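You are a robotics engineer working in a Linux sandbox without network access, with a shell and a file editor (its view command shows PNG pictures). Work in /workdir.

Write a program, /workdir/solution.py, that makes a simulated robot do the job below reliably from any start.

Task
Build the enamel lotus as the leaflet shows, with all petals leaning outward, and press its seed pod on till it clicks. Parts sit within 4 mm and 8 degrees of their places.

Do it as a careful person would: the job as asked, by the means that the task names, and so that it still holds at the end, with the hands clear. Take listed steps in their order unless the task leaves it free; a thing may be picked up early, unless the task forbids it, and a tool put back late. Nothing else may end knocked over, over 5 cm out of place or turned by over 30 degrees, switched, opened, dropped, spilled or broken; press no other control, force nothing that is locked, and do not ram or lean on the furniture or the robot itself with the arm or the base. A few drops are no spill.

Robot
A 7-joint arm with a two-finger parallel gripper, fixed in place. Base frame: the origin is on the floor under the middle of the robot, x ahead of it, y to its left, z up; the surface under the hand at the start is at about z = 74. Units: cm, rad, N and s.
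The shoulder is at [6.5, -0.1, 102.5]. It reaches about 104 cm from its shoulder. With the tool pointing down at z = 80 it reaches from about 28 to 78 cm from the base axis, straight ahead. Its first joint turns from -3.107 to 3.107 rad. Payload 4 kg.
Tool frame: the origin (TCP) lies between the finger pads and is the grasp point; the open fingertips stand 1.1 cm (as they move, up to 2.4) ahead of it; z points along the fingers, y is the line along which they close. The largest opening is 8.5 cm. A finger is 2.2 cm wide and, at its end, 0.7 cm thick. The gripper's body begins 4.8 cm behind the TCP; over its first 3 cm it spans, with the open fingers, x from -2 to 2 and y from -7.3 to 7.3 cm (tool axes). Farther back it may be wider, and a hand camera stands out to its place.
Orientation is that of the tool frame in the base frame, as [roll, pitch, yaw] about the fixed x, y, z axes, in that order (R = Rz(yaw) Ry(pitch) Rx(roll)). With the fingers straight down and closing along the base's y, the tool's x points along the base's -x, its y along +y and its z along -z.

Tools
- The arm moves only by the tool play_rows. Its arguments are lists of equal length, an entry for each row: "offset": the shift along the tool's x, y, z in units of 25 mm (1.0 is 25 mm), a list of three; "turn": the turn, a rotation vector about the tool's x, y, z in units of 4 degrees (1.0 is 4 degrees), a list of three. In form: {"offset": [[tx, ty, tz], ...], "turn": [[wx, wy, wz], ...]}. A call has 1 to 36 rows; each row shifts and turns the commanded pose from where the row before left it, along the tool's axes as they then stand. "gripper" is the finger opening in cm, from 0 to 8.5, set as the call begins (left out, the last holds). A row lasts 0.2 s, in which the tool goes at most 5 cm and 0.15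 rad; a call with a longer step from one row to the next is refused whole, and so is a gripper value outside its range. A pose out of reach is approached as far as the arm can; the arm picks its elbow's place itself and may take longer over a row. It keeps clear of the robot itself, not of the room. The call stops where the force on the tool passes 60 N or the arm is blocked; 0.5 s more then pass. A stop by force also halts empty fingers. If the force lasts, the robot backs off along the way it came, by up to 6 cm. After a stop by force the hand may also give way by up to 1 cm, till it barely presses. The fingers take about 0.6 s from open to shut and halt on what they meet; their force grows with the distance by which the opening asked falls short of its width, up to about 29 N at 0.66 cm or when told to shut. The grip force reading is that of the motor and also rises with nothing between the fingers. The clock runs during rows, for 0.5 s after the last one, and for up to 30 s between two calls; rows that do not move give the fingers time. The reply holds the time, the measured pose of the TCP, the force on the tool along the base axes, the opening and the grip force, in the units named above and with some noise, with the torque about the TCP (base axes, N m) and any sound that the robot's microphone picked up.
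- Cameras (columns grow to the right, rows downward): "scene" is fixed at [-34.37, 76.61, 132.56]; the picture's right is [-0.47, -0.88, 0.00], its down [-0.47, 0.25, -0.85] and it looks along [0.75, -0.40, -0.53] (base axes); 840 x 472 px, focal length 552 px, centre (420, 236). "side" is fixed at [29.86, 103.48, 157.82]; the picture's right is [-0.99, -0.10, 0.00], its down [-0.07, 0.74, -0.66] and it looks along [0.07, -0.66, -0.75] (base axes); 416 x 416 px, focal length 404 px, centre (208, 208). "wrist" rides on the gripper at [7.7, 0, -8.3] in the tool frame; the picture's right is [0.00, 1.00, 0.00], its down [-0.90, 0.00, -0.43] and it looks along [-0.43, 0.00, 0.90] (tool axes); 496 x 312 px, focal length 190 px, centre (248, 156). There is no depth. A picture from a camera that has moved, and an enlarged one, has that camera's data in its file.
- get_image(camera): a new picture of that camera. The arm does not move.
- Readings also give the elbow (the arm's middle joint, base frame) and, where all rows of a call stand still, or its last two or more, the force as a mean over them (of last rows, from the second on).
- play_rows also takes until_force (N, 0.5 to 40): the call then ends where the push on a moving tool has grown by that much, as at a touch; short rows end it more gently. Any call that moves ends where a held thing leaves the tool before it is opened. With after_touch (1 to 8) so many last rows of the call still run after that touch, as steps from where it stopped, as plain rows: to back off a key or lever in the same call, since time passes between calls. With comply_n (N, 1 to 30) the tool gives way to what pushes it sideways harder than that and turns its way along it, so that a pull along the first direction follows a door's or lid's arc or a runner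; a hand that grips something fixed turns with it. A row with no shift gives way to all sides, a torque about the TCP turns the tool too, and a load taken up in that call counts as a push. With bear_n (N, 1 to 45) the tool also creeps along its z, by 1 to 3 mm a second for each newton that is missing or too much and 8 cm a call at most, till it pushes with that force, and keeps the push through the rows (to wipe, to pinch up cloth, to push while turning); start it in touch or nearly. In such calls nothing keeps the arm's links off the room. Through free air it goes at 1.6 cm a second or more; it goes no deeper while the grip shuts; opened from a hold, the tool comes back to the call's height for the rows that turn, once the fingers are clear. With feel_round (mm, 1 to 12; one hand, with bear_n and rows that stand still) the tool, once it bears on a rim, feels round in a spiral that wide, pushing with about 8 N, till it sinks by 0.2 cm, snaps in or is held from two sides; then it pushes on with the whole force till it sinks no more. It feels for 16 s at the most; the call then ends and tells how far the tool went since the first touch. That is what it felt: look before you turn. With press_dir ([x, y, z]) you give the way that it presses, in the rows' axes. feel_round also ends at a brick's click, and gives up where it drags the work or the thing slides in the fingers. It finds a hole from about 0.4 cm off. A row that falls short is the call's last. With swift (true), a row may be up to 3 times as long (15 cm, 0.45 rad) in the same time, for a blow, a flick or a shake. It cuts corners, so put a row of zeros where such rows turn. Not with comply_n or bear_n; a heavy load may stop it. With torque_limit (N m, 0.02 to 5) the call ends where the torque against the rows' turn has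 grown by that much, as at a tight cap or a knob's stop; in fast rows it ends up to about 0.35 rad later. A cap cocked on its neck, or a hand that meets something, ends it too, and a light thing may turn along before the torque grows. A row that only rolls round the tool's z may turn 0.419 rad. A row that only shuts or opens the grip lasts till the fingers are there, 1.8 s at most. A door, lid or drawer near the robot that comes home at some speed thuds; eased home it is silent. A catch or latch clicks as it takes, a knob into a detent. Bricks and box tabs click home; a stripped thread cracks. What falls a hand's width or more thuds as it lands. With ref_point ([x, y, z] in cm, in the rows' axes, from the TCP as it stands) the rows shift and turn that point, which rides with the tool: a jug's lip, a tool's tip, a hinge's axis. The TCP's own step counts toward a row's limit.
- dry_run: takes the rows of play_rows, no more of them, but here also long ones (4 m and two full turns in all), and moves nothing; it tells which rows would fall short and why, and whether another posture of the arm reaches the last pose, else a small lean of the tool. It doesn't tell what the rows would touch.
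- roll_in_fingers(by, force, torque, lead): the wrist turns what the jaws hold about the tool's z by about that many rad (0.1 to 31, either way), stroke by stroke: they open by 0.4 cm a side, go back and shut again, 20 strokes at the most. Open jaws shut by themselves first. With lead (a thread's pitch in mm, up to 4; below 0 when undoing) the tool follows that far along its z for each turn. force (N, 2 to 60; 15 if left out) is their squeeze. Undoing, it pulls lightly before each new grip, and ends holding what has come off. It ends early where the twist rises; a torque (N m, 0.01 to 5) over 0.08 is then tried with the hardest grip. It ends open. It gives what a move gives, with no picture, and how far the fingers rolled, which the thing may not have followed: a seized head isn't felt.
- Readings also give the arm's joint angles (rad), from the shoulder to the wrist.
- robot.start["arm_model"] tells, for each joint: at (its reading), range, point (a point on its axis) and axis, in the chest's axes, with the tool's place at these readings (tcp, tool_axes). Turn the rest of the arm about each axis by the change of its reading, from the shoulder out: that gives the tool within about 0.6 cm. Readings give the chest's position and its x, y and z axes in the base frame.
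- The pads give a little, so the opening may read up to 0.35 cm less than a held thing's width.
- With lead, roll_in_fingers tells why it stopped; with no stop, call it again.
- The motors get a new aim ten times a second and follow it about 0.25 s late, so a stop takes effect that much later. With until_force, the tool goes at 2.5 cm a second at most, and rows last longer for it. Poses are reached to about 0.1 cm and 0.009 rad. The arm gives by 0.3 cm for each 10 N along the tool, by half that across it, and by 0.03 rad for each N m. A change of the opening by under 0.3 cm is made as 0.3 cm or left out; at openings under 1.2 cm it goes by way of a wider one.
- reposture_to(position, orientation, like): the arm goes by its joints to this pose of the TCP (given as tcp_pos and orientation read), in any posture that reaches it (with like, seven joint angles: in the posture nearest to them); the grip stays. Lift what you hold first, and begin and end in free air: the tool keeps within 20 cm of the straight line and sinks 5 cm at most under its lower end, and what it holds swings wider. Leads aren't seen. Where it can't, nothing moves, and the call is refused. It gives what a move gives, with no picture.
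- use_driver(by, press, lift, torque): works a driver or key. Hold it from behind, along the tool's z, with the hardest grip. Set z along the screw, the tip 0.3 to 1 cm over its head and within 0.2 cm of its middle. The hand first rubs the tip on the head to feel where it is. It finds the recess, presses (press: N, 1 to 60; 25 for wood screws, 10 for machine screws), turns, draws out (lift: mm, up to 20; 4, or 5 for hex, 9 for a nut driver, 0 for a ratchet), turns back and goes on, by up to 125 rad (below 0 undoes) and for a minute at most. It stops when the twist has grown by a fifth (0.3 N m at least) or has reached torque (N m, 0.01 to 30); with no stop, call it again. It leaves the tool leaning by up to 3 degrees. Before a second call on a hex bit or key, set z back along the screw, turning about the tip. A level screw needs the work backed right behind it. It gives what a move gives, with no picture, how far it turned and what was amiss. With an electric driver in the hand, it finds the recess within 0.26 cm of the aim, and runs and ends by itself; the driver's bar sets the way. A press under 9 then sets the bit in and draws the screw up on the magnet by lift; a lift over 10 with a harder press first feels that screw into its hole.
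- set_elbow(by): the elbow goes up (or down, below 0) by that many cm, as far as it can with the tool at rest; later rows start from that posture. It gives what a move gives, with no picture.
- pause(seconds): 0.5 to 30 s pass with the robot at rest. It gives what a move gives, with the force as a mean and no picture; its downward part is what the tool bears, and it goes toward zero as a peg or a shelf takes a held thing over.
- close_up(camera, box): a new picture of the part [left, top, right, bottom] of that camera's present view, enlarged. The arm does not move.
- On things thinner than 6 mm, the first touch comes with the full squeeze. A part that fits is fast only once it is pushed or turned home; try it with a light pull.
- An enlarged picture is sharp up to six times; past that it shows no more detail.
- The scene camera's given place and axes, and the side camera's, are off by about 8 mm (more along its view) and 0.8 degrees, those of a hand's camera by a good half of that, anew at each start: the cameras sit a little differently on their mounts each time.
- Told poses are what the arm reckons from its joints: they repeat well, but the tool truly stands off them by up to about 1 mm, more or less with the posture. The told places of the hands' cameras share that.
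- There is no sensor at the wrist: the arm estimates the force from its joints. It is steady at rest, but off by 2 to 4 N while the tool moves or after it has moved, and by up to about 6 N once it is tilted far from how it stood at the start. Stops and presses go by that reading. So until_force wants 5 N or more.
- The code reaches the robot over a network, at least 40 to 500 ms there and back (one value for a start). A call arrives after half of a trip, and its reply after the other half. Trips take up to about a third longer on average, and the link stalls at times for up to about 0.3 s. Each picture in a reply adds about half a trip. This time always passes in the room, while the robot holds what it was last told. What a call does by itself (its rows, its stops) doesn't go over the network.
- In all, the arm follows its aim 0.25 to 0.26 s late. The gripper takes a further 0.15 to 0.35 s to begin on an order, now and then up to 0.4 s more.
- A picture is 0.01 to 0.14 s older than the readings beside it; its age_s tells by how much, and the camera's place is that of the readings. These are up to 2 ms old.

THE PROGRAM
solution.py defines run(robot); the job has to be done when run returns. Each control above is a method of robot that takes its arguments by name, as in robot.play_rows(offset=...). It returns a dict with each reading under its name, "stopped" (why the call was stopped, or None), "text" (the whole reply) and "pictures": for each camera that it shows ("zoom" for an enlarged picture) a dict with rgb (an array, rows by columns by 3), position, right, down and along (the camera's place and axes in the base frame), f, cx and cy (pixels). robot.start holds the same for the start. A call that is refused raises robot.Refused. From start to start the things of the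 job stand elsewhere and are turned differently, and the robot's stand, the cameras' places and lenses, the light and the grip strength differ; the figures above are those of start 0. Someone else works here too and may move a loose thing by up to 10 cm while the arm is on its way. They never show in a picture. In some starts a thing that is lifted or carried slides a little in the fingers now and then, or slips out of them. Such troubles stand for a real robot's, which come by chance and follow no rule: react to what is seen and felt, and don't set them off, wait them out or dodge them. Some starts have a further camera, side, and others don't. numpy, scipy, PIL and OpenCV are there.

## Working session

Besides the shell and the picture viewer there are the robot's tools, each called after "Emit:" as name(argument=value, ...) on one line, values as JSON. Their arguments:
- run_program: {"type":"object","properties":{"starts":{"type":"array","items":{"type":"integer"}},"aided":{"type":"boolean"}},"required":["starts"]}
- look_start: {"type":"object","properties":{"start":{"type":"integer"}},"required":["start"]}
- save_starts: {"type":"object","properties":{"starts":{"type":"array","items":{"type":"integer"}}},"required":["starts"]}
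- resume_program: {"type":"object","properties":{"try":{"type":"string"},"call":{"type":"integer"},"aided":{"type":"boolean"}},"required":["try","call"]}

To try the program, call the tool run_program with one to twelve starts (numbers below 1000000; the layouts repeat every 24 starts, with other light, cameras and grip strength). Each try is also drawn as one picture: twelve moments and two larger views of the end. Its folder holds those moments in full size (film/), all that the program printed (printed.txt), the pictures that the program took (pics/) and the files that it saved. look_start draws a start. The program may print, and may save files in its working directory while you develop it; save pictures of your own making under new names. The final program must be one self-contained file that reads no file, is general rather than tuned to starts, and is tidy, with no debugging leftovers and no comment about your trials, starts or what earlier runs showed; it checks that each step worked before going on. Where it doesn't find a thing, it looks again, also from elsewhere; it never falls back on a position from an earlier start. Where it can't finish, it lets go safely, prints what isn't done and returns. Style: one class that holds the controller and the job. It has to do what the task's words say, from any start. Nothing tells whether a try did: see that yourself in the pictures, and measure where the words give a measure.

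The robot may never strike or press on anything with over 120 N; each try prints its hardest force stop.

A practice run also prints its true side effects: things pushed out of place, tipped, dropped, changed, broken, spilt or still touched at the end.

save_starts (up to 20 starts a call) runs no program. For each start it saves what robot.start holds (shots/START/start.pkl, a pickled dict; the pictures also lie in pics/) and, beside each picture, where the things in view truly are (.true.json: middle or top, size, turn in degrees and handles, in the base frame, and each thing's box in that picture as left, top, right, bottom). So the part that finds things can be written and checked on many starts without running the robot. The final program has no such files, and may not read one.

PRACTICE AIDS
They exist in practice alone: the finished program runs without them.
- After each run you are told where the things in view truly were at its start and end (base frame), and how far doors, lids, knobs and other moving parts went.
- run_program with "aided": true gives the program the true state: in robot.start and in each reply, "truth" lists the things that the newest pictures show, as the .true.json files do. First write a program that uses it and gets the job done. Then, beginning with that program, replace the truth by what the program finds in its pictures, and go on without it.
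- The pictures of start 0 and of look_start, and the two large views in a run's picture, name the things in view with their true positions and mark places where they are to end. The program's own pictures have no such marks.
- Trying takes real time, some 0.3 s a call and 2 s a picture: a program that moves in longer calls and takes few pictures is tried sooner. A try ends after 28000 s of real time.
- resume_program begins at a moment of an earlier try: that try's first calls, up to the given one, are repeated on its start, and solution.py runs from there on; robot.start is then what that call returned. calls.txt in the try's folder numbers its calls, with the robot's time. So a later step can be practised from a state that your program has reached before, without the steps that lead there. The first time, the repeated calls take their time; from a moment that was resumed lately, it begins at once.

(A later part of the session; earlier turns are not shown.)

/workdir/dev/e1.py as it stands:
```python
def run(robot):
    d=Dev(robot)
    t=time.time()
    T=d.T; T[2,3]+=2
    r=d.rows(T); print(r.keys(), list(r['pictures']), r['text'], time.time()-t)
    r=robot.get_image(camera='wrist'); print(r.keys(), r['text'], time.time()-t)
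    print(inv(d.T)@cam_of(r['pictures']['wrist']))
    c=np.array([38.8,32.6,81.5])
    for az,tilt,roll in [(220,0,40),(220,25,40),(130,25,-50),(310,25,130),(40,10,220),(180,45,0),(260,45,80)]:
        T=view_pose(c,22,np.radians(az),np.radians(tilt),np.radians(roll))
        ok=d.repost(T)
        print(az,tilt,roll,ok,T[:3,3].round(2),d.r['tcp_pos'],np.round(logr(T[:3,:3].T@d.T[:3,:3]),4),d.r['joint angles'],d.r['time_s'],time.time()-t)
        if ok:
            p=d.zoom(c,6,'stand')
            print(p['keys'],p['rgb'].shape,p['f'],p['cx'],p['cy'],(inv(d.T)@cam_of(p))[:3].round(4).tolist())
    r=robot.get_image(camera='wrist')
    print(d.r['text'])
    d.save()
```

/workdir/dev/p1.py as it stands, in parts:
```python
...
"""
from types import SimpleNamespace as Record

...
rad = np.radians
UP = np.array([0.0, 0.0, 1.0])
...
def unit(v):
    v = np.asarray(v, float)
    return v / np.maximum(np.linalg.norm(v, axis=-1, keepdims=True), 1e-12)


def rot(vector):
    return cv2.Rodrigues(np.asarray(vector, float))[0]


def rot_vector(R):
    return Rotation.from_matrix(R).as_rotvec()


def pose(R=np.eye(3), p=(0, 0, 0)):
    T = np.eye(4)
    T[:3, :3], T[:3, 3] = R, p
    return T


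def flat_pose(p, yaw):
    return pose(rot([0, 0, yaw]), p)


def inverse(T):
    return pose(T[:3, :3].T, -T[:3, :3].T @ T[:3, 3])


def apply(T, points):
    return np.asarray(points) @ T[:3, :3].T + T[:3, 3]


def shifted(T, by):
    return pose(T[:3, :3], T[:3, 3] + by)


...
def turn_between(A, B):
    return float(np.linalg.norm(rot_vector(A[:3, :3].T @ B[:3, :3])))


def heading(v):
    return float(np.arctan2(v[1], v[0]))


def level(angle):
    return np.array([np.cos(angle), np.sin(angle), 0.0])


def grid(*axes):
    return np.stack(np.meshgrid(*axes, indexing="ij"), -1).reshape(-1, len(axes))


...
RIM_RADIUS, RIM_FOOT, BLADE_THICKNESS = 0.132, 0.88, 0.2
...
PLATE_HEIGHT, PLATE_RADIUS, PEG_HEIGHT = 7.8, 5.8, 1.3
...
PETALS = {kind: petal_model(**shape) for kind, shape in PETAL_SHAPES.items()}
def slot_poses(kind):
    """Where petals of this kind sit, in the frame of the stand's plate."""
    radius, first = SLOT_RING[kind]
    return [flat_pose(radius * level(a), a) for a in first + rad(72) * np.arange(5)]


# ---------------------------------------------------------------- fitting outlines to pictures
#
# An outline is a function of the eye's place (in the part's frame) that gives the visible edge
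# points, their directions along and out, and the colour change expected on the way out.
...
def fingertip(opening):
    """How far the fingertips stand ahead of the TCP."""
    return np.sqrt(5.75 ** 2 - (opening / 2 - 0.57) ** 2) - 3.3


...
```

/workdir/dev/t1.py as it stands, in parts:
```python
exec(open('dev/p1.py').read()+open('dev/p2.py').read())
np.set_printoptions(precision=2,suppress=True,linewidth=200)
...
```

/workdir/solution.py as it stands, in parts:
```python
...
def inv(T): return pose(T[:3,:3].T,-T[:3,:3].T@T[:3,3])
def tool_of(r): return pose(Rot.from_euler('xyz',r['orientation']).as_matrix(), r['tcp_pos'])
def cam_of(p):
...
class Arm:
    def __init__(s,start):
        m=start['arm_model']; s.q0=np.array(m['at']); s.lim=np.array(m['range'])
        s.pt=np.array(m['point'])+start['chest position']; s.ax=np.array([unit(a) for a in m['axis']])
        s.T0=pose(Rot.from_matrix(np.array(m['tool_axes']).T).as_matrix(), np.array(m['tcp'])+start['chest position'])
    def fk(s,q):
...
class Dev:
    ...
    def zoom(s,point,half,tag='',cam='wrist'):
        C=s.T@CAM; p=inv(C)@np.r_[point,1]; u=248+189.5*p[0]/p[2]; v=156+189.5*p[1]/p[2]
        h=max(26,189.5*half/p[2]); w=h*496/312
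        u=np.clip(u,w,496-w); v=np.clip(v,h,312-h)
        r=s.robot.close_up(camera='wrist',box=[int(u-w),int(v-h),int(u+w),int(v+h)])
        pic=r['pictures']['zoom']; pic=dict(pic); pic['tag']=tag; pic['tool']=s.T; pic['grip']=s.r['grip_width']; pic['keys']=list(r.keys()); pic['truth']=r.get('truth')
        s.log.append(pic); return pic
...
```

View /workdir/v/a.png

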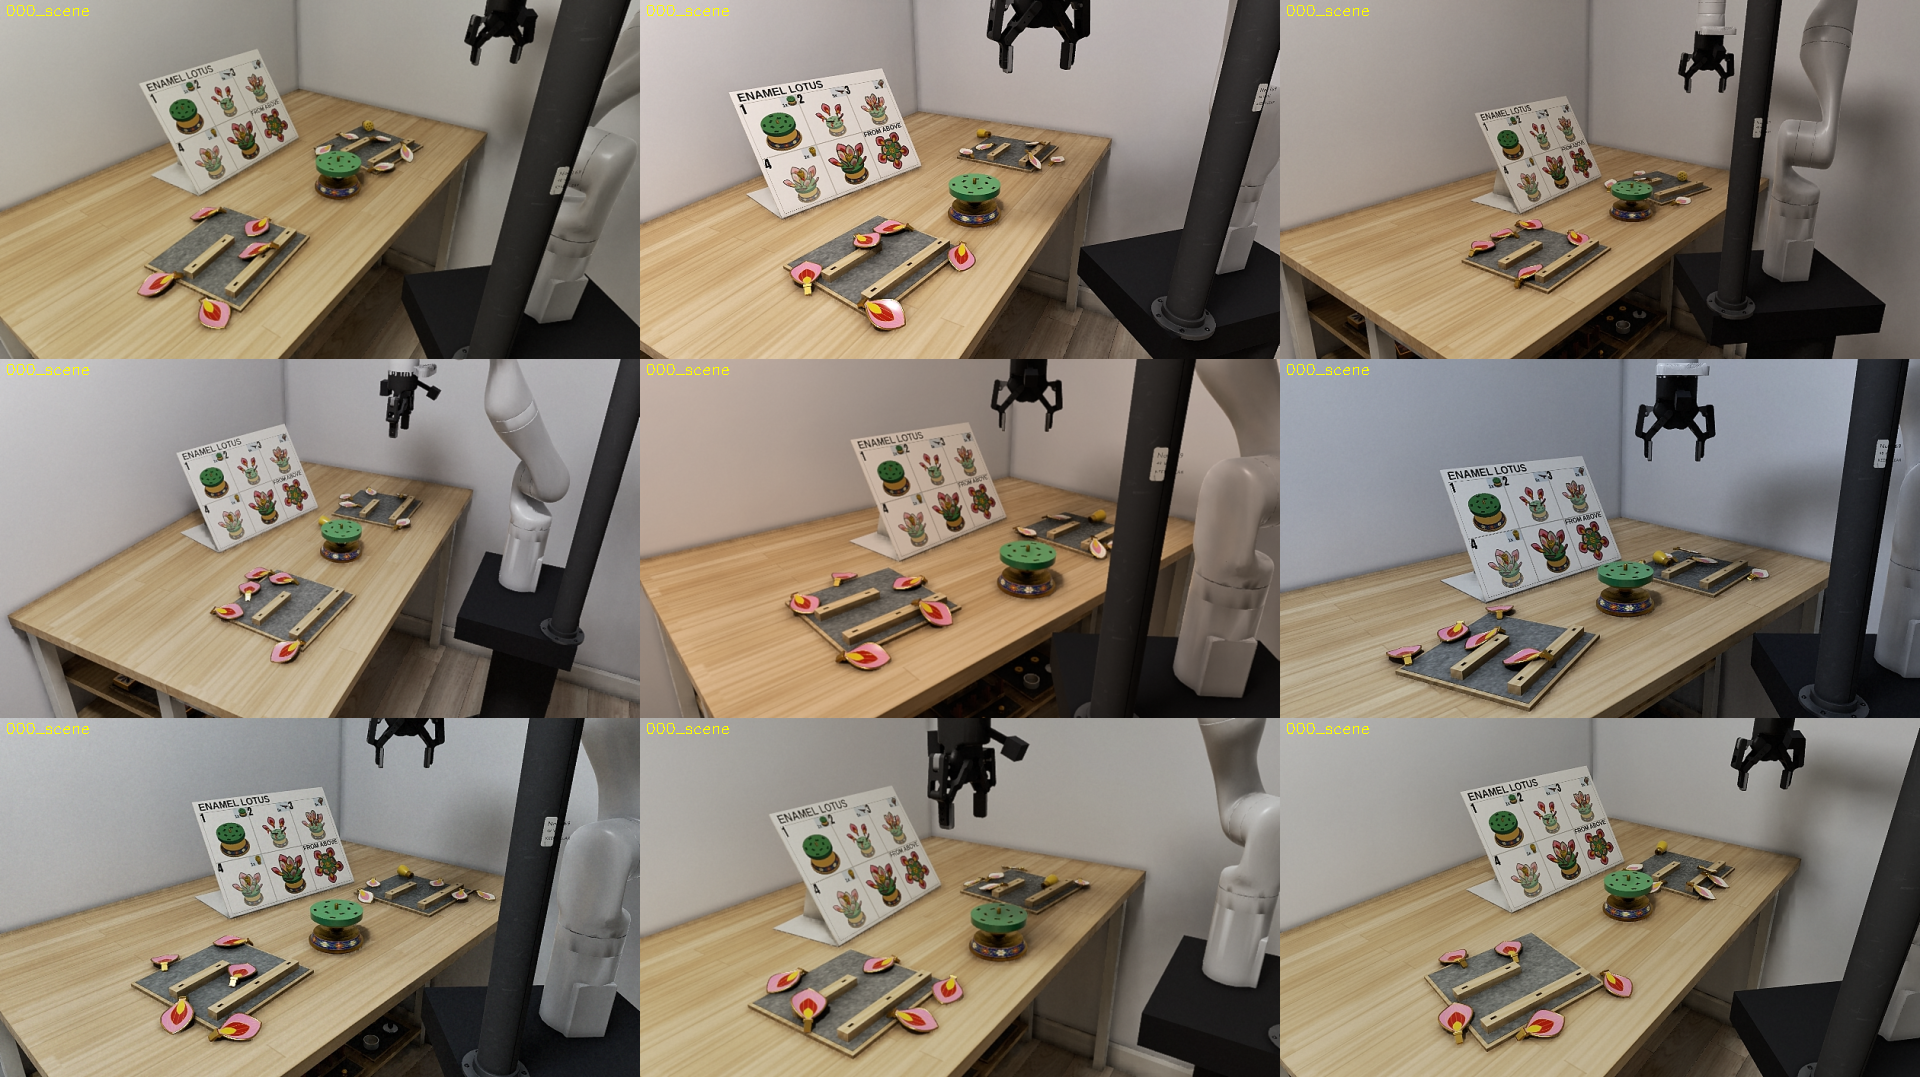

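View /workdir/v/b.png

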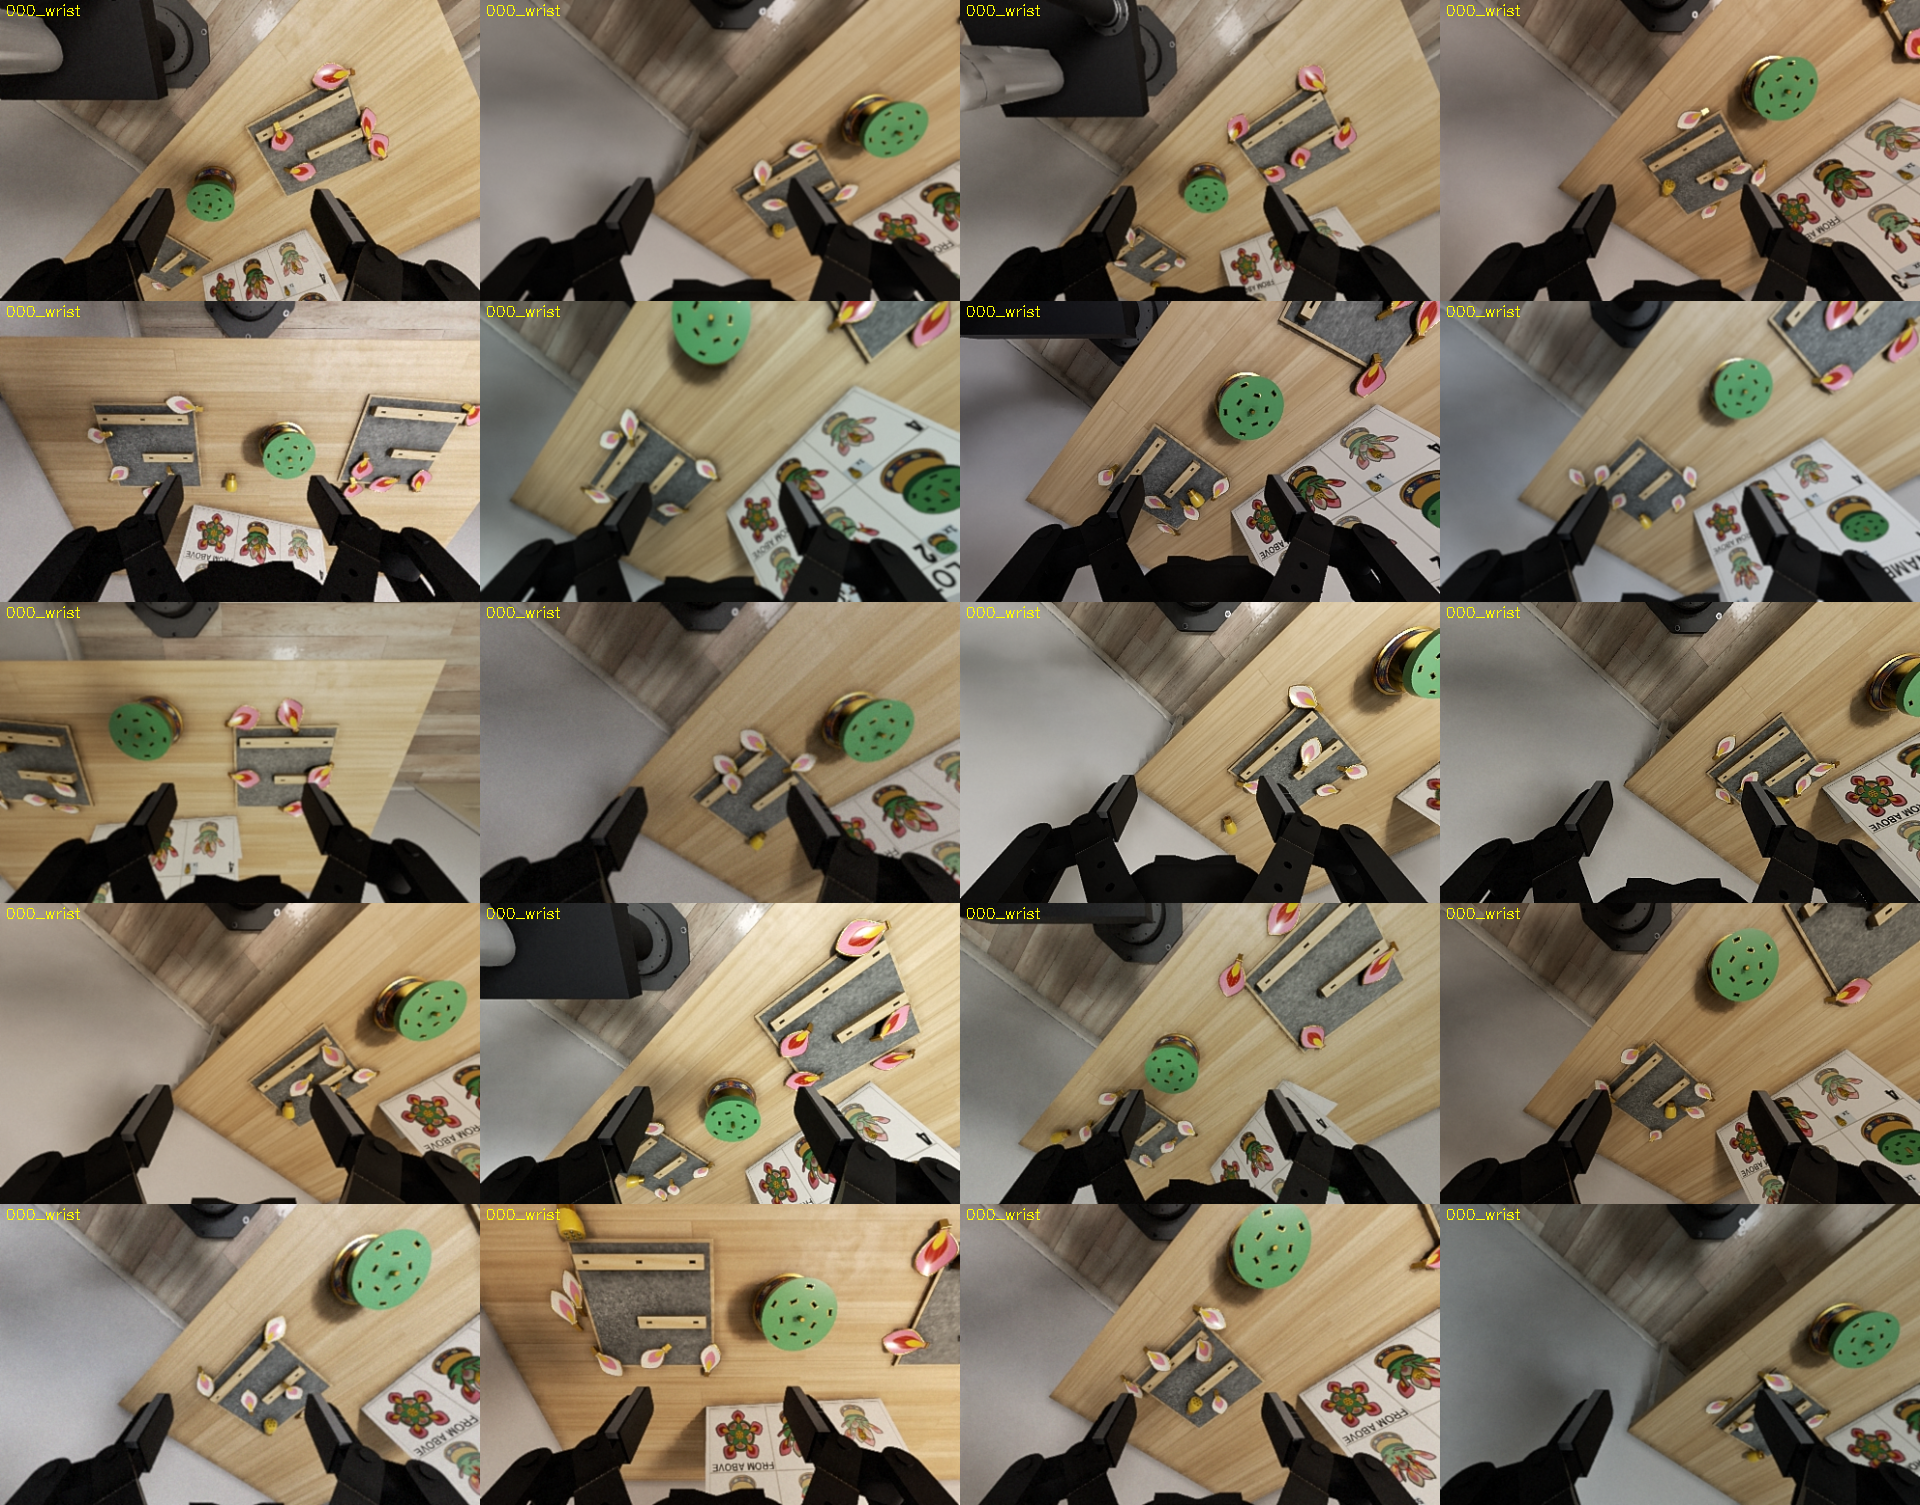

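```bash
cd /workdir; cat > dev/p2.py <<'E'


# ---------------------------------------------------------------- the hand and the arm

WRIST_BACK, UPPER_ARM, FOREARM = 30.95, 42.08, 31.43
WIDE_OPEN = 8.5

# The wrist camera's nominal place in the tool frame.
WRIST_CAMERA = pose(rot([0, -0.4444, 0]) @ rot([0, 0, np.pi / 2]), [7.668, 0, -8.29])


def fingertip(opening):
    """How far the fingertips stand ahead of the TCP."""
    return np.sqrt(5.75 ** 2 - (opening / 2 - 0.57) ** 2) - 3.3


@lru_cache(maxsize=None)
def hand_boxes(opening, shut):
    """Boxes round the hand, in the tool frame, as it closes from `opening` to `shut`.

    The two pads come first, then the rest of the fingers and the palm, then what lies behind.
    """
    inner, outer = shut / 2, opening / 2
    tip, back = fingertip(shut), fingertip(opening)
    boxes = []

    def box(x, y, z):
        low, high = np.sort([x, y, z], axis=1).T
        boxes.append((pose(p=(low + high) / 2), (high - low) / 2))

    def link(a, b, half_width):
        along = unit([0, *np.subtract(b, a)])
        frame = pose(np.c_[[1, 0, 0], np.cross(along, [1, 0, 0]), along], [0, *np.add(a, b) / 2])
        boxes.append((frame, np.array([half_width, 0.65, np.linalg.norm(np.subtract(b, a)) / 2 + 0.5])))

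    for s in (1, -1):
        box((-1.1, 1.1), (s * inner, s * (outer + 0.72)), (back - 3.75, tip))
    for s in (1, -1):
        box((-0.8, 0.8), (s * (outer + 0.6), s * (outer + 1.35)), (back - 3.75, tip - 0.65))
        box((-1.45, 1.45), (s * (inner + 0.1), s * (outer + 1.6)), (back - 5.3, tip - 3.6))
        link((s * (outer + 2.7), back - 5.0), (s * (5.8 + 0.1 * opening), -6.6 - 0.28 * opening), 1.5)
        link((s * (outer + 0.8), back - 4.6), (s * 1.3, -7.7), 1.95)
    box((-1.9, 1.9), (-4.3, 4.3), (-10.5, -5.0))
    box((-3.9, 3.9), (-3.9, 3.9), (-17, -10.3))
    box((-4.6, 4.6), (-4.6, 4.6), (-26, -17))
    box((-5, 5), (-5, 5), (-36, -26))
    box((-5.5, -3), (-1.8, 1.8), (-12.4, -8.5))
    box((3.5, 10.4), (-1.6, 1.6), (-13, -8.3))
    box((3, 8.2), (-4.6, 4.6), (-17.2, -13.8))
    frames, halves = (np.array(column) for column in zip(*boxes))
    corners = np.vstack([apply(f, grid(*[(-1, 1)] * 3) * h) for f, h in boxes])
    return Record(axes=frames[:, :3, :3], centres=frames[:, None, :3, 3], halves=halves[:, None], corners=corners)


def box_distances(hand, points):
    """Distance of each point (tool frame) from each of the hand's boxes; below 0 inside."""
    beyond = np.abs((points - hand.centres) @ hand.axes) - hand.halves
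    return np.linalg.norm(np.maximum(beyond, 0), axis=2) + np.minimum(beyond.max(2), 0)


def behind_fingers(hand, eye, points):
    """Which points (tool frame) the fingers or the palm hide from the eye."""
    axes, centres, halves = hand.axes[:11], hand.centres[:11], hand.halves[:11]
    start, way = (eye - centres) @ axes, (points - eye) @ axes + 1e-9
    first, second = (-halves - start) / way, (halves - start) / way
    enter, leave = np.minimum(first, second).max(2), np.maximum(first, second).min(2)
    return ((enter < leave) & (enter < 0.98) & (leave > 0)).any(0)


def tool_pose(reading):
    return pose(Rotation.from_euler("xyz", reading["orientation"]).as_matrix(), reading["tcp_pos"])


def arm_chain(start):
    model = start["arm_model"]
    chest = pose(np.array(start["chest axes"]).T, start["chest position"])
    tool = pose(Rotation.from_matrix(np.array(model["tool_axes"]).T).as_matrix(), model["tcp"])
    points = apply(chest, model["point"])
    return Record(at=np.array(model["at"]), limits=np.array(model["range"]), points=points, tool=chest @ tool,
                  axes=unit(model["axis"]) @ chest[:3, :3].T, shoulder=np.r_[points[0, :2], points[1, 2]])


def forward(chain, q):
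    """The tool's pose, and the joints' points and axes, at these joint angles."""
    R, shift, points, axes = np.eye(3), np.zeros(3), [], []
    for point, axis, angle in zip(chain.points, chain.axes, q - chain.at):
        points.append(R @ point + shift)
        axes.append(R @ axis)
        R = R @ rot(axis * angle)
        shift = points[-1] - R @ point
    return pose(R, shift) @ chain.tool, np.array(points), np.array(axes)


def solve_arm(chain, T, q, margin=0.06):
    """Joint angles near `q` that reach the pose, or None."""
    low, high = chain.limits.T + np.array([1, 1, 1, 1, 1, 1, 1]) * [[margin], [-margin]]
    q = np.clip(q, low, high)
    for _ in range(40):
        reached, points, axes = forward(chain, q)
        error = np.r_[T[:3, 3] - reached[:3, 3], 30 * rot_vector(T[:3, :3] @ reached[:3, :3].T)]
        if np.linalg.norm(error) < 0.05:
            return q
        J = np.vstack([np.cross(axes, reached[:3, 3] - points).T, 30 * axes.T])
        for _ in range(2):
            step = J.T @ np.linalg.solve(J @ J.T + 2 * np.eye(6), error)
            J[:, ((q <= low) & (step < 0)) | ((q >= high) & (step > 0))] = 0
        q = np.clip(q + step * min(1, 0.3 / np.abs(step).max()), low, high)
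    return None


def plain_posture(chain, T):
    """Rough joint angles for a pose with the elbow on top, or None where it is out of reach."""
    wrist = T[:3, 3] - WRIST_BACK * T[:3, 2] - chain.shoulder
    out, distance = np.hypot(*wrist[:2]), np.linalg.norm(wrist)
    if out < 20 or not 28 < distance < 72:
        return None
    elbow = np.arccos((distance ** 2 - UPPER_ARM ** 2 - FOREARM ** 2) / (2 * UPPER_ARM * FOREARM))
    lean = np.arctan2(out, wrist[2]) - np.arctan2(FOREARM * np.sin(elbow), UPPER_ARM + FOREARM * np.cos(elbow))
    R = (rot([0, 0, heading(wrist)]) @ rot([0, lean + elbow, 0])).T @ T[:3, :3]
    bend = np.arccos(np.clip(R[2, 2], -1, 1))
    if bend > 1.85:
        return None
    side = 1 if R[0, 2] > -0.25 * abs(R[1, 2]) else -1
    twist = -heading(side * R[:, 2]) * min(1, bend / 0.7)
    R = (rot([0, 0, -twist]) @ rot([0, side * bend, 0])).T @ R
    return np.array([heading(wrist), lean, 0, elbow, twist, side * bend, -heading(-R[:, 0])])


def posture_along(chain, path):
    """Joint angles at the first pose of a path from which the arm can follow all of it, or None."""
    q = plain_posture(chain, path[-1])
    for T in path[::-1]:
        q = None if q is None else solve_arm(chain, T, q, margin=0.22)
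    return None if q is None or abs(q[2]) > 0.9 else q


def looking_pose(target, distance, side, slant, spin, above=0.28):
    """The tool's pose that puts the camera `distance` from the target.

    The camera stands toward the heading `side`, `slant` off the vertical. The picture's down points
    toward the heading `spin`, and the target shows `above` (rad) over its middle, clear of the fingers.
    """
    along = -np.sin(slant) * level(side) - np.cos(slant) * UP
    right = unit(np.cross(level(spin), along))
    camera = pose(np.c_[right, np.cross(along, right), along] @ rot([-above, 0, 0]), target - distance * along)
    return camera @ inverse(WRIST_CAMERA)
E
python3 - <<'P'
import re
s=open('dev/p1.py').read()
head,rest=s.split('# ---------------------------------------------------------------- fitting outlines to pictures')
head=head.replace('from types import','from functools import lru_cache\nfrom types import')
open('dev/p1.py','w').write(head.rstrip()+'\n')
open('dev/p3_old.py','w').write('\n\n# ---------------------------------------------------------------- fitting outlines to pictures'+rest)
P
cat > dev/p3.py <<'E'


# ---------------------------------------------------------------- pictures

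def make_view(picture, mount=np.eye(4), gain=1.0, hand=None):
    """A picture with its camera's pose; `mount` and `gain` correct its place and its colours."""
    axes = Rotation.from_matrix(np.array([picture[k] for k in ("right", "down", "along")]).T).as_matrix()
    told = pose(axes, picture["position"])
    return Record(rgb=(np.asarray(picture["rgb"]) * gain).astype(np.float32), f=picture["f"], hand=hand,
                  centre=np.array([picture["cx"], picture["cy"]]) - 0.5, told=told, camera=told @ mount,
                  tool=told @ inverse(WRIST_CAMERA))


def project(view, points):
    local = apply(inverse(view.camera), points)
    return local[..., :2] / np.maximum(local[..., 2:], 0.5) * view.f + view.centre


def on_level(view, pixel, height):
    """The point at this height that shows at this pixel."""
    ray = view.camera[:3, :3] @ np.r_[(pixel - view.centre) / view.f, 1]
    return view.camera[:3, 3] + ray * (height - view.camera[2, 3]) / min(ray[2], -1e-3)


def in_frame(view, points):
    pixels = project(view, points)
    ahead = (points - view.camera[:3, 3]) @ view.camera[:3, 2] > 2
    return ahead & (pixels > 2).all(-1) & (pixels < np.array(view.rgb.shape[1::-1]) - 3).all(-1)


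def in_sight(view, points, others=()):
    """Which points are in the picture and hidden neither by the hand nor by the points `others`."""
    eye = view.camera[:3, 3]
    seen = in_frame(view, points)
    if view.hand:
        back = inverse(view.tool)
        seen[seen] = ~behind_fingers(view.hand, apply(back, eye), apply(back, points[seen]))
    if len(others) and seen.any():
        distance = np.linalg.norm(points[seen] - eye, axis=1)
        near = cKDTree(unit(others - eye)).query(unit(points[seen] - eye), 8,
                                                 distance_upper_bound=0.27 / distance.mean())[1]
        seen[seen] = np.r_[np.linalg.norm(others - eye, axis=1), np.inf][near].min(1) > distance - 0.35
    return seen


def sample(view, image, points):
    """An image's values where the points (rows by columns by 3) show; 0 outside the picture."""
    spots = np.where(in_frame(view, points)[..., None], project(view, points), -9).astype(np.float32)
    return cv2.remap(image.astype(np.float32), spots[..., 0], spots[..., 1], cv2.INTER_LINEAR)


def level_cells(centre, half, step):
    """A square grid of points on the level of `centre`."""
    steps = np.arange(-round(half / step), round(half / step) + 1) * step
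    return grid(steps, steps, [0.0]).reshape(len(steps), len(steps), 3) + centre


def is_green(rgb):
    return (rgb[..., 1] > 1.22 * rgb[..., 0] + 4) & (rgb[..., 1] > 1.12 * rgb[..., 2] + 4)


def green_discs(views, centre, half):
    """Places on the level of `centre` where the views show a green disc like the plate, best first."""
    cells = level_cells(centre, half, 0.5)
    radius = np.linalg.norm(level_cells(np.zeros(3), PLATE_RADIUS + 2.5, 0.5), axis=2)
    inside, outside = radius < PLATE_RADIUS, (radius > PLATE_RADIUS + 0.8) & (radius < PLATE_RADIUS + 2.5)
    kernel = inside / inside.sum() - outside / outside.sum()
    score = sum(cv2.filter2D(sample(view, is_green(view.rgb), cells), -1, kernel) for view in views)
    found = []
    while len(found) < 3 and score.max() > 0.2:
        found.append(cells[np.unravel_index(score.argmax(), score.shape)])
        score[np.linalg.norm(cells - found[-1], axis=2) < 10] = 0
    return found


def match_slots(view, centre):
    """The plate's pose, near `centre`, that best puts its slots on dark spots."""
    scale = view.f / np.linalg.norm(centre - view.camera[:3, 3])
    bright = view.rgb[..., 1]
    dark = cv2.GaussianBlur(bright, (0, 0), 0.6 * scale) - cv2.GaussianBlur(bright, (0, 0), 0.2 * scale)
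    slots = np.array([T[:3, 3] for kind in PETALS for T in slot_poses(kind)])
    places = level_cells(centre, 1.4, 0.2).reshape(-1, 1, 3)
    best = []
    for yaw in rad(np.arange(0, 72, 2.0)):
        score = np.minimum(sample(view, dark, places + slots @ rot([0, 0, yaw]).T), 25).sum(1)
        best.append((score.max(), flat_pose(places[score.argmax(), 0], yaw)))
    return max(best, key=lambda pair: pair[0])[1]


# ---------------------------------------------------------------- fitting outlines to pictures
#
# An outline is a function of the eye's place (in the part's frame) that gives the visible edge
# points, their directions along and out, and the colour change expected on the way out.

ZONE_COLOURS = np.array([[0, 1, -1], [-1, 1, 0], [0.5, -1, 0.5]])
POD_COLOURS = np.array([-0.5, -0.3, 1.0])
BRIGHTER = np.full(3, 0.5)
COARSE = (0.8, 0.6, 0.5, 0.4, 0.3, 0.2, 0.15)
FINE = (0.3, 0.2, 0.15, 0.1, 0.08, 0.08)
UPRIGHT = (0, 0, 1, 1, 1, 1)
ON_TABLE = (0, 0, 1, 1, 1, 0)


def petal_outline(kind):
    m = PETALS[kind]

    def outline(eye):
        sight = unit(eye - m.points)
        facing = (sight * m.face).sum(1)
        side = np.sign(np.median(facing))
        face = side * m.face
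        swing = np.maximum(RIM_FOOT, np.arctan2((sight * m.out).sum(1), side * facing))[:, None]
        on_rim = RIM_RADIUS * (np.sin(swing) * face - np.cos(swing) * m.out)
        points = m.points + np.where(m.zone[:, None] == 0, on_rim, (side < 0) * BLADE_THICKNESS * face)
        seen = side * facing > 0.3
        return points[seen], m.along[seen], m.out[seen], ZONE_COLOURS[m.zone[seen]]
    return outline


def slot_edges(slots):
    rows = []
    for slot in slots:
        for axis, half, spread in ((0, 0.265, np.linspace(-0.38, 0.38, 5)), (1, 0.52, (-0.13, 0, 0.13))):
            for sign in (1, -1):
                out, along = sign * slot[:3, axis], slot[:3, 1 - axis]
                rows += [(slot[:3, 3] + half * out + t * along, along, out, BRIGHTER) for t in spread]
    return rows


def fixed_outline(rows):
    columns = [np.array(column) for column in zip(*rows)]
    return lambda eye: columns


STAND_OUTLINE = fixed_outline(slot_edges(slot_poses("large") + slot_poses("small")))


def find_edges(view, T, outline, reach, others=()):
    """Searches across each outline point, `reach` cm either way, for its colour change."""
    points, along, out, colours = outline(apply(inverse(T), view.camera[:3, 3]))
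    world = apply(T, points)
    seen = in_sight(view, world, others)
    if seen.sum() < 8:
        return None
    points, world, along, out, colours = (a[seen] for a in (points, world, along, out, colours))
    pixels = project(view, world)
    normals = unit((project(view, world + 0.01 * along @ T[:3, :3].T) - pixels)[:, ::-1] * [1, -1])
    normals *= np.sign(((project(view, world + 0.01 * out @ T[:3, :3].T) - pixels) * normals).sum(1))[:, None]
    scale = view.f / ((world - view.camera[:3, 3]) @ view.camera[:3, 2]).mean()
    span = max(2.0, reach * scale)
    step = max(0.5, span / 16)
    steps = np.arange(-np.ceil(span / step) - 4, np.ceil(span / step) + 5) * step
    spots = (pixels[:, None] + normals[:, None] * steps[:, None]).astype(np.float32)
    samples = cv2.remap(view.rgb, spots[..., 0], spots[..., 1], cv2.INTER_LINEAR, borderMode=cv2.BORDER_REPLICATE)
    change = gaussian_filter1d((samples * colours[:, None]).sum(2), 1.8, axis=1, order=1)[:, 4:-4]
    steps = steps[4:-4]
    best = (change * (1 - 0.4 * (steps / span) ** 2)).argmax(1).clip(1, len(steps) - 2)
    before, peak, after = (change[np.arange(len(best)), best + k] for k in (-1, 0, 1))
    found = (peak > max(1.2, 0.2 * np.percentile(peak, 70))) & (peak > 0.97 * np.maximum(before, after))
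    miss = steps[best] + step * np.clip(0.5 * (before - after) / np.minimum(before - 2 * peak + after, -1e-6), -1, 1)
    return Record(points=points, world=world, normals=normals, miss=miss, found=found, scale=scale,
                  pixels=pixels + normals * miss[:, None])


def fit_outline(views, T, outline, reaches, free=(1, 1, 1, 1, 1, 1), others=()):
    """Moves a pose till its outline lies on the edges in the views.

    `free` marks the turns about and the shifts along the base axes that may change. Returns the
    pose and the share of the outline in sight that agrees with the pictures.
    """
    free = np.array(free, bool)
    share = 0.0
    for reach in reaches:
        edges = [(view, find_edges(view, T, outline, reach, others)) for view in views]
        edges = [(view, e) for view, e in edges if e]
        if sum(e.found.sum() for _, e in edges) < 12:
            return T, 0.0
        pivot = np.vstack([e.world for _, e in edges]).mean(0)
        slopes, misses, limits = [], [], []
        for view, e in edges:
            local = apply(inverse(view.camera), e.world)
            pull = np.c_[e.normals, -(e.normals * local[:, :2]).sum(1) / local[:, 2]] * view.f / local[:, 2:]
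            pull = pull @ view.camera[:3, :3].T / e.scale
            slopes.append(np.c_[np.cross(e.world - pivot, pull), pull][e.found][:, free])
            misses.append(e.miss[e.found] / e.scale)
            limits.append(np.full(e.found.sum(), max(0.04, 0.9 / e.scale)))
        slopes, misses, limits = np.vstack(slopes), np.concatenate(misses), np.concatenate(limits)
        damping = np.diag(np.array([8, 8, 8, 0.6, 0.6, 0.6])[free] * reach ** 2)
        move = np.zeros(free.sum())
        for width in (1.0, 0.5, 0.3, 0.2):
            weights = 1 / (1 + ((misses - slopes @ move) / (width * reach)) ** 2) ** 2
            move = np.linalg.solve(slopes.T * weights @ slopes + damping, slopes.T * weights @ misses)
        share = (np.abs(misses - slopes @ move) < limits).sum() / sum(len(e.found) for _, e in edges)
        twist = np.zeros(6)
        twist[free] = move
        R = rot(twist[:3])
        T = pose(R, pivot + twist[3:] - R @ pivot) @ T
    return T, float(share)


def solve_mount(sightings):
    """The correction of the wrist camera's mount, and the plate's pose, from (view, plate) pairs."""
    first = sightings[0][1]
    marks = []
    for view, plate in sightings:
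        plate = plate @ flat_pose((0, 0, 0), rad(72) * round(heading(plate[:3, :3].T @ first[:3, 0]) / rad(72)))
        marks.append((view, find_edges(view, plate, STAND_OUTLINE, 0.1)))

    def unpack(x):
        return pose(rot(x[:3]), x[3:6]), flat_pose(first[:3, 3] + x[6:9], heading(first[:, 0]) + x[9])

    def misses(x):
        mount, plate = unpack(x)
        rows = [x[:3] * 8, x[3:6] * 0.1]
        for view, e in marks:
            pixels = project(Record(**{**vars(view), "camera": view.told @ mount}), apply(plate, e.points))
            rows.append(((pixels - e.pixels) * e.normals).sum(1)[e.found] / e.scale)
        return np.concatenate(rows)

    result = least_squares(misses, np.zeros(10), loss="soft_l1", f_scale=0.05)
    return (*unpack(result.x), float(np.median(np.abs(result.fun))))
E
cat > dev/c1.py <<'E'


# ---------------------------------------------------------------- the controller and the job

class LotusBuilder:
    """Finds the stand and the parts, and builds the lotus. A setback is raised as RuntimeError."""

    def __init__(self, robot):
        self.robot = robot
        self.chain = arm_chain(robot.start)
        self.reading = robot.start
        self.aim = tool_pose(robot.start)
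        self.settled = True
        self.mount, self.gain = np.eye(4), np.ones(3)
        self.table = TABLE_HEIGHT
        self.plate = self.leaflet = self.top = self.held = None
        self.boards, self.parts = [], []

    # ------------------------------------------------------------ moving

    @property
    def tool(self):
        return tool_pose(self.reading)

    @property
    def hand(self):
        opening = float(np.clip(round(self.reading["grip_width"], 1), 0, WIDE_OPEN))
        return hand_boxes(opening, opening)

    def play(self, offsets, turns, **options):
        self.reading = self.robot.play_rows(offset=offsets, turn=turns, **options)
        self.settled = False

    def move(self, target, step=3.0, **options):
        """Goes straight to a pose. Tells whether it got there without a stop."""
        start = self.aim
        turn, shift = rot_vector(start[:3, :3].T @ target[:3, :3]), target[:3, 3] - start[:3, 3]
        count = int(np.clip(np.ceil(max(np.linalg.norm(shift) / step, np.linalg.norm(turn) / 0.1)), 1, 36))
        offsets = [((start[:3, :3] @ rot(turn * k / count)).T @ shift / count / 2.5).tolist() for k in range(count)]
        self.play(offsets, [(turn / count / rad(4)).tolist()] * count, **options)
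        arrived = (not self.reading["stopped"] and np.linalg.norm(self.tool[:3, 3] - target[:3, 3]) < 0.7
                   and turn_between(self.tool, target) < 0.05)
        self.aim = target if arrived else self.tool
        return arrived

    def grip(self, opening, rows=5):
        self.play([[0, 0, 0]] * rows, [[0, 0, 0]] * rows, gripper=float(opening))
        return self.reading["grip_width"]

    def headroom(self, T):
        """How far the hand, and what it holds, stays above all that may stand on the table."""
        points = self.hand.corners
        if self.held:
            points = np.vstack([points, apply(self.held.grip, MODELS[self.held.kind].body[::6])])
        points = apply(T, points)
        roof = np.full(len(points), self.table + 10.0)
        if self.plate is not None:
            roof[np.linalg.norm(points[:, :2] - self.plate[:2, 3], axis=1) < 13] = self.table + 15.5
        return min((points[:, 2] - roof).min(), self.room_clearance(points) - 2)

    def room_clearance(self, points):
        """How far the points stay from the leaflet and from the walls round the table."""
        return np.inf

    def lifted(self, T):
        """The pose raised till the arm can travel from it."""
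        for _ in range(12):
            missing = 1.0 - self.headroom(T)
            if missing < 0.05:
                break
            T = shifted(T, min(missing, 3) * UP)
        return T

    def hub(self, q):
        """A posture over the table's near side, facing the same way as `q`."""
        return np.array([q[0], 0.2, 0, 1.45, 0, 1.3, np.clip(q[4] + q[6], -2.6, 2.6)])

    def travel(self, target, posture):
        """Goes by the joints, clear of everything, to a pose in free air."""
        if self.headroom(self.aim) < 0.5:
            self.move(self.lifted(self.aim))
        here = np.array(self.reading["joint angles"])

        def worst(route):
            steps = [q for a, b in zip([here] + route, route)
                     for q in np.linspace(a, b, int(np.abs(b - a).max() / 0.08) + 2)[1:]]
            return min(self.headroom(forward(self.chain, q)[0]) for q in steps)

        routes = [[posture], [(here + posture) / 2 - [0, 0.2, 0, 0, 0, 0, 0], posture],
                  [self.hub((here + posture) / 2), posture], [self.hub(here), self.hub(posture), posture]]
        route = next((r for r in routes if worst(r) > -0.5), None) or max(routes, key=worst)
        for q in route[:-1]:
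            self.reposture(forward(self.chain, q)[0], q)
        self.reposture(target, posture)

    def reposture(self, target, posture, splits=2):
        try:
            self.reading = self.robot.reposture_to(
                position=target[:3, 3].tolist(), like=[float(angle) for angle in posture],
                orientation=Rotation.from_matrix(target[:3, :3]).as_euler("xyz").tolist())
        except self.robot.Refused as refusal:
            if not splits:
                raise RuntimeError(f"no way to a pose: {refusal}") from None
            halfway = (np.array(self.reading["joint angles"]) + posture) / 2
            self.reposture(forward(self.chain, halfway)[0], halfway, splits - 1)
            self.reposture(target, posture, splits - 1)
        self.settled = False
        if self.reading["stopped"] or np.linalg.norm(self.tool[:3, 3] - target[:3, 3]) > 1.0:
            self.aim = self.tool
            raise RuntimeError("the arm was stopped on its way")
        self.aim = target

    # ------------------------------------------------------------ looking

    def look(self, point=None, half=None):
        """A wrist picture: the whole view, or enlarged to `half` cm above and below a point."""
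        if not self.settled:
            self.reading = self.robot.pause(seconds=0.6)
            self.settled = True
            if np.linalg.norm(self.tool[:3, 3] - self.aim[:3, 3]) > 0.1 or turn_between(self.tool, self.aim) > 0.012:
                self.aim = self.tool
        if point is None:
            picture = self.robot.get_image(camera="wrist")["pictures"]["wrist"]
        else:
            lens = self.robot.start["pictures"]["wrist"]
            size = np.array(lens["rgb"].shape[1::-1])
            local = apply(inverse(self.tool @ WRIST_CAMERA @ self.mount), point)
            depth = max(local[2], 2.0)
            reach = size / 2 * np.clip(2 * lens["f"] * half / depth / size[1], 1 / 6, 0.95)
            middle = np.clip(lens["f"] * local[:2] / depth + [lens["cx"], lens["cy"]], reach, size - reach)
            box = np.r_[middle - reach, middle + reach].round().astype(int).tolist()
            picture = self.robot.close_up(camera="wrist", box=box)["pictures"]["zoom"]
        return make_view(picture, self.mount, self.gain, self.hand)

    def stand_off(self, target, distance, side, slant, spin, above=0.28):
        """Takes the camera to look at a point, from nearer the robot if need be. Tells whether it could."""
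        toward = heading(self.chain.shoulder - target)
        for yielding in (0, 0.15, 0.3, 0.45, 0.6):
            lean = slant * level(toward + side) + yielding * level(toward)
            T = looking_pose(target, distance, heading(lean), np.linalg.norm(lean), toward + np.pi + spin, above)
            posture = posture_along(self.chain, [T]) if self.headroom(T) > -0.5 else None
            if posture is not None:
                self.travel(T, posture)
                return True
        return False

    # ------------------------------------------------------------ finding the stand

    def sight_plate(self, centre):
        """Looks closely at the plate near `centre`; gives the view and the plate's pose, or None."""
        view = self.look(centre, 8.5)
        for disc in green_discs([view], centre, 12)[:1]:
            plate, share = fit_outline([view], match_slots(view, disc), STAND_OUTLINE, FINE + FINE[2:], UPRIGHT)
            if share > 0.5:
                return view, plate
        return None

    def find_stand(self):
        middle = np.r_[self.chain.shoulder[:2] + [45, 0], self.table + PLATE_HEIGHT]
        views = [make_view(picture) for picture in self.robot.start["pictures"].values()]
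        for bearing in (0, 0.7, -0.7, 1.4, -1.4, None):
            for centre in green_discs(views, middle, 80):
                if self.stand_off(centre, 34, 0, 0.15, 0):
                    for disc in green_discs([self.look()], centre, 16)[:1]:
                        sighting = self.sight_plate(disc)
                        if sighting:
                            self.plate = sighting[1]
                            return
            if bearing is not None:
                self.stand_off(np.r_[self.chain.shoulder[:2], self.table] + 52 * level(bearing), 48, 0, 0.2, 0)
                views = [self.look()]
        raise RuntimeError("the stand was not found")

    def calibrate(self):
        """Learns the wrist camera's mount and colours, and the table's height, from the stand's slots."""
        for _ in range(3):
            self.find_stand()
            sightings = []
            for side, slant, spin in ((0, 0.5, 0), (-1.4, 0.55, -1.4), (-2.2, 0.15, -2.3),
                                      (1.4, 0.55, 1.4), (2.2, 0.15, 2.3), (0, 0.1, 0)):
                if self.stand_off(self.plate[:3, 3], 23, side, slant, spin, above=0.1):
                    sightings.append(self.sight_plate(self.plate[:3, 3]))
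            sightings = [sighting for sighting in sightings if sighting]
            if len(sightings) >= 4:
                mount, plate, miss = solve_mount(sightings)
                if miss < 0.06:
                    self.mount, self.plate, self.table = mount, plate, plate[2, 3] - PLATE_HEIGHT
                    return
        raise RuntimeError("the wrist camera could not be calibrated on the stand")
E
cat > dev/dbg.py <<'E'


import pickle, time, traceback
np.set_printoptions(precision=2, suppress=True, linewidth=200)
def ds(T): return f"{T[:3,3]} {Rotation.from_matrix(T[:3,:3]).as_euler('xyz',degrees=True).round(1)}"
class Dbg(LotusBuilder):
    log = []
    tag = ''
    def look(self, point=None, half=None):
        g = self.gain; self.gain = np.ones(3)
        v = super().look(point, half); self.gain = g
        self.log.append(dict(tag=self.tag, rgb=v.rgb.astype('u1'), f=v.f, centre=v.centre, told=v.told, mount=self.mount, gain=g, grip=self.reading['grip_width'], t=self.reading['time_s']))
        v.rgb = (v.rgb * g).astype('f4')
        return v
    def dump(self, **more):
        pickle.dump(dict(views=self.log, **more), open('log.pkl', 'wb'))
E
cat > dev/e6.py <<'E'
TABLE_HEIGHT=74.0
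MODELS=PETALS
_sm=solve_mount
def solve_mount(s):
    r=_sm(s); print('cal',len(s),ds(r[0]),ds(r[1]),round(r[2],3)); return r
def run(robot):
    b=Dbg(robot); b.log.clear(); t0=time.time()
    try:
        b.tag='cal'; b.calibrate(); print('t',b.reading['time_s'],time.time()-t0)
        c=b.plate[:3,3]*[1,1,0]+[0,0,b.table]
        b.tag='wide'
        for a in (0,.5,-.5):
            p=b.chain.shoulder*[1,1,0]+(heading(c-b.chain.shoulder)+a+0j).real*0+58*level(heading(c-b.chain.shoulder)+a)+[0,0,b.table]
            print(b.stand_off(p,54,0,.33,0,above=.15),end=' '); b.look()
        print('t',b.reading['time_s'],time.time()-t0)
    except Exception: traceback.print_exc()
    b.dump(mount=b.mount,plate=b.plate,start={k:v for k,v in robot.start.items() if k!='pictures'})
E
cat > dev/mk.sh <<'E'
cat dev/p1.py dev/p2.py dev/p3.py $(ls dev/p4.py dev/p5.py 2>/dev/null) dev/c1.py $(ls dev/c2.py dev/c3.py 2>/dev/null) "$@" > solution.py
E
sh dev/mk.sh dev/dbg.py dev/e6.py; python3 - <<'P'
exec(open('solution.py').read())
for i in (0,4,11,19):
    s=pickle.load(open(f'shots/{i}/start.pkl','rb')); ch=arm_chain(s); print(ch.shoulder,ch.limits.T)
    views=[make_view(p) for p in s['pictures'].values()]
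    t=time.time(); print(green_discs(views,np.array([51,0,81.8]),80),time.time()-t)
rng=np.random.default_rng(0); ok=0;n=0; t=time.time(); dq=[]
for k in range(300):
    T=pose(rot(rng.uniform(0,1.1)*level(rng.uniform(0,7)))@rot([0,0,rng.uniform(0,7)])@np.diag([1,-1,-1.]),rng.uniform(42,85)*level(rng.uniform(-.5,1.2))+[0,0,77])
    q0=plain_posture(ch,T)
    if q0 is None: continue
    n+=1; q=posture_along(ch,[shifted(T,[0,0,12]),T]); ok+=q is not None
    if q is not None: dq.append(np.abs(q-q0))
    else: print(q0)
print(n,ok,time.time()-t,np.percentile(dq,[50,95],axis=0))
print(ds(forward(ch,np.array([0.5, 0.2, 0, 1.45, 0, 1.3,0]))[0]))
P
```

```text
[  6.01   0.02 102.48] [[-3.05 -2.2  -3.05  0.03 -3.05 -2.04 -3.05]
 [ 3.05  2.2   3.05  2.53  3.05  2.04  3.05]]
[array([38.5, 33. , 81.8]), array([98.5, 56. , 81.8]), array([108.5,  54.5,  81.8])] 0.07210874557495117
[  5.98   0.   102.47] [[-3.05 -2.2  -3.05  0.03 -3.05 -2.04 -3.05]
 [ 3.05  2.2   3.05  2.53  3.05  2.04  3.05]]
[array([53. ,  7. , 81.8]), array([109.5,  -8. ,  81.8]), array([97.5,  4.5, 81.8])] 0.08170652389526367
[  5.99   0.   102.47] [[-3.05 -2.2  -3.05  0.03 -3.05 -2.04 -3.05]
 [ 3.05  2.2   3.05  2.53  3.05  2.04  3.05]]
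[array([42.5, 43. , 81.8]), array([83.5, 68.5, 81.8]), array([69. , 68. , 81.8])] 0.0659031867980957
[  6.02  -0.01 102.5 ] [[-3.05 -2.2  -3.05  0.03 -3.05 -2.04 -3.05]
 [ 3.05  2.2   3.05  2.53  3.05  2.04  3.05]]
[array([48. , 19.5, 81.8]), array([98. , 63.5, 81.8]), array([113. ,  65.5,  81.8])] 0.07969951629638672
[ 0.32  1.22  0.    0.85  0.21  1.67 -2.48]
[ 0.09  1.18  0.    1.13  0.01  1.69 -0.24]
[0.55 1.42 0.   0.52 0.81 1.48 2.96]
[ 0.39  0.77  0.    2.35 -1.66  0.67  0.04]
[-0.06  1.19  0.    1.04  0.95  1.03  3.05]
[ 0.32  1.31  0.    0.83  0.29  1.84 -1.07]
[ 0.99  0.72  0.    2.35 -0.87 -0.56 -1.03]
[ 0.17  0.86  0.    2.09  1.21 -0.7  -2.99]
[ 0.75  0.76  0.    2.19 -1.4   0.56 -2.92]
[ 0.39  1.32  0.    0.42 -0.01  1.31 -0.65]
[ 0.68  0.96  0.    1.91  1.18 -0.76 -2.98]
[ 0.71  1.09  0.    2.37 -0.8  -1.28  0.01]
[-0.25  1.14  0.    1.35 -0.61  1.46 -3.02]
[ 0.68  1.27  0.    0.98 -0.32  1.78 -0.29]
[ 1.3   0.73  0.    2.19 -0.72 -0.45  1.38]
[ 1.14  1.25  0.    0.65 -0.12  1.6  -1.64]
[-0.66  0.8   0.    2.34 -1.69  0.72 -1.88]
[-0.31  0.65  0.    2.38  0.23 -0.37  2.05]
222 204 0.7028682231903076 [[0.01 0.2  0.02 0.08 0.02 0.23 0.09]
 [0.15 0.31 0.37 0.14 0.28 0.35 0.38]]
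[ 45.95  21.96 110.87] [180.  -11.   28.6]
```

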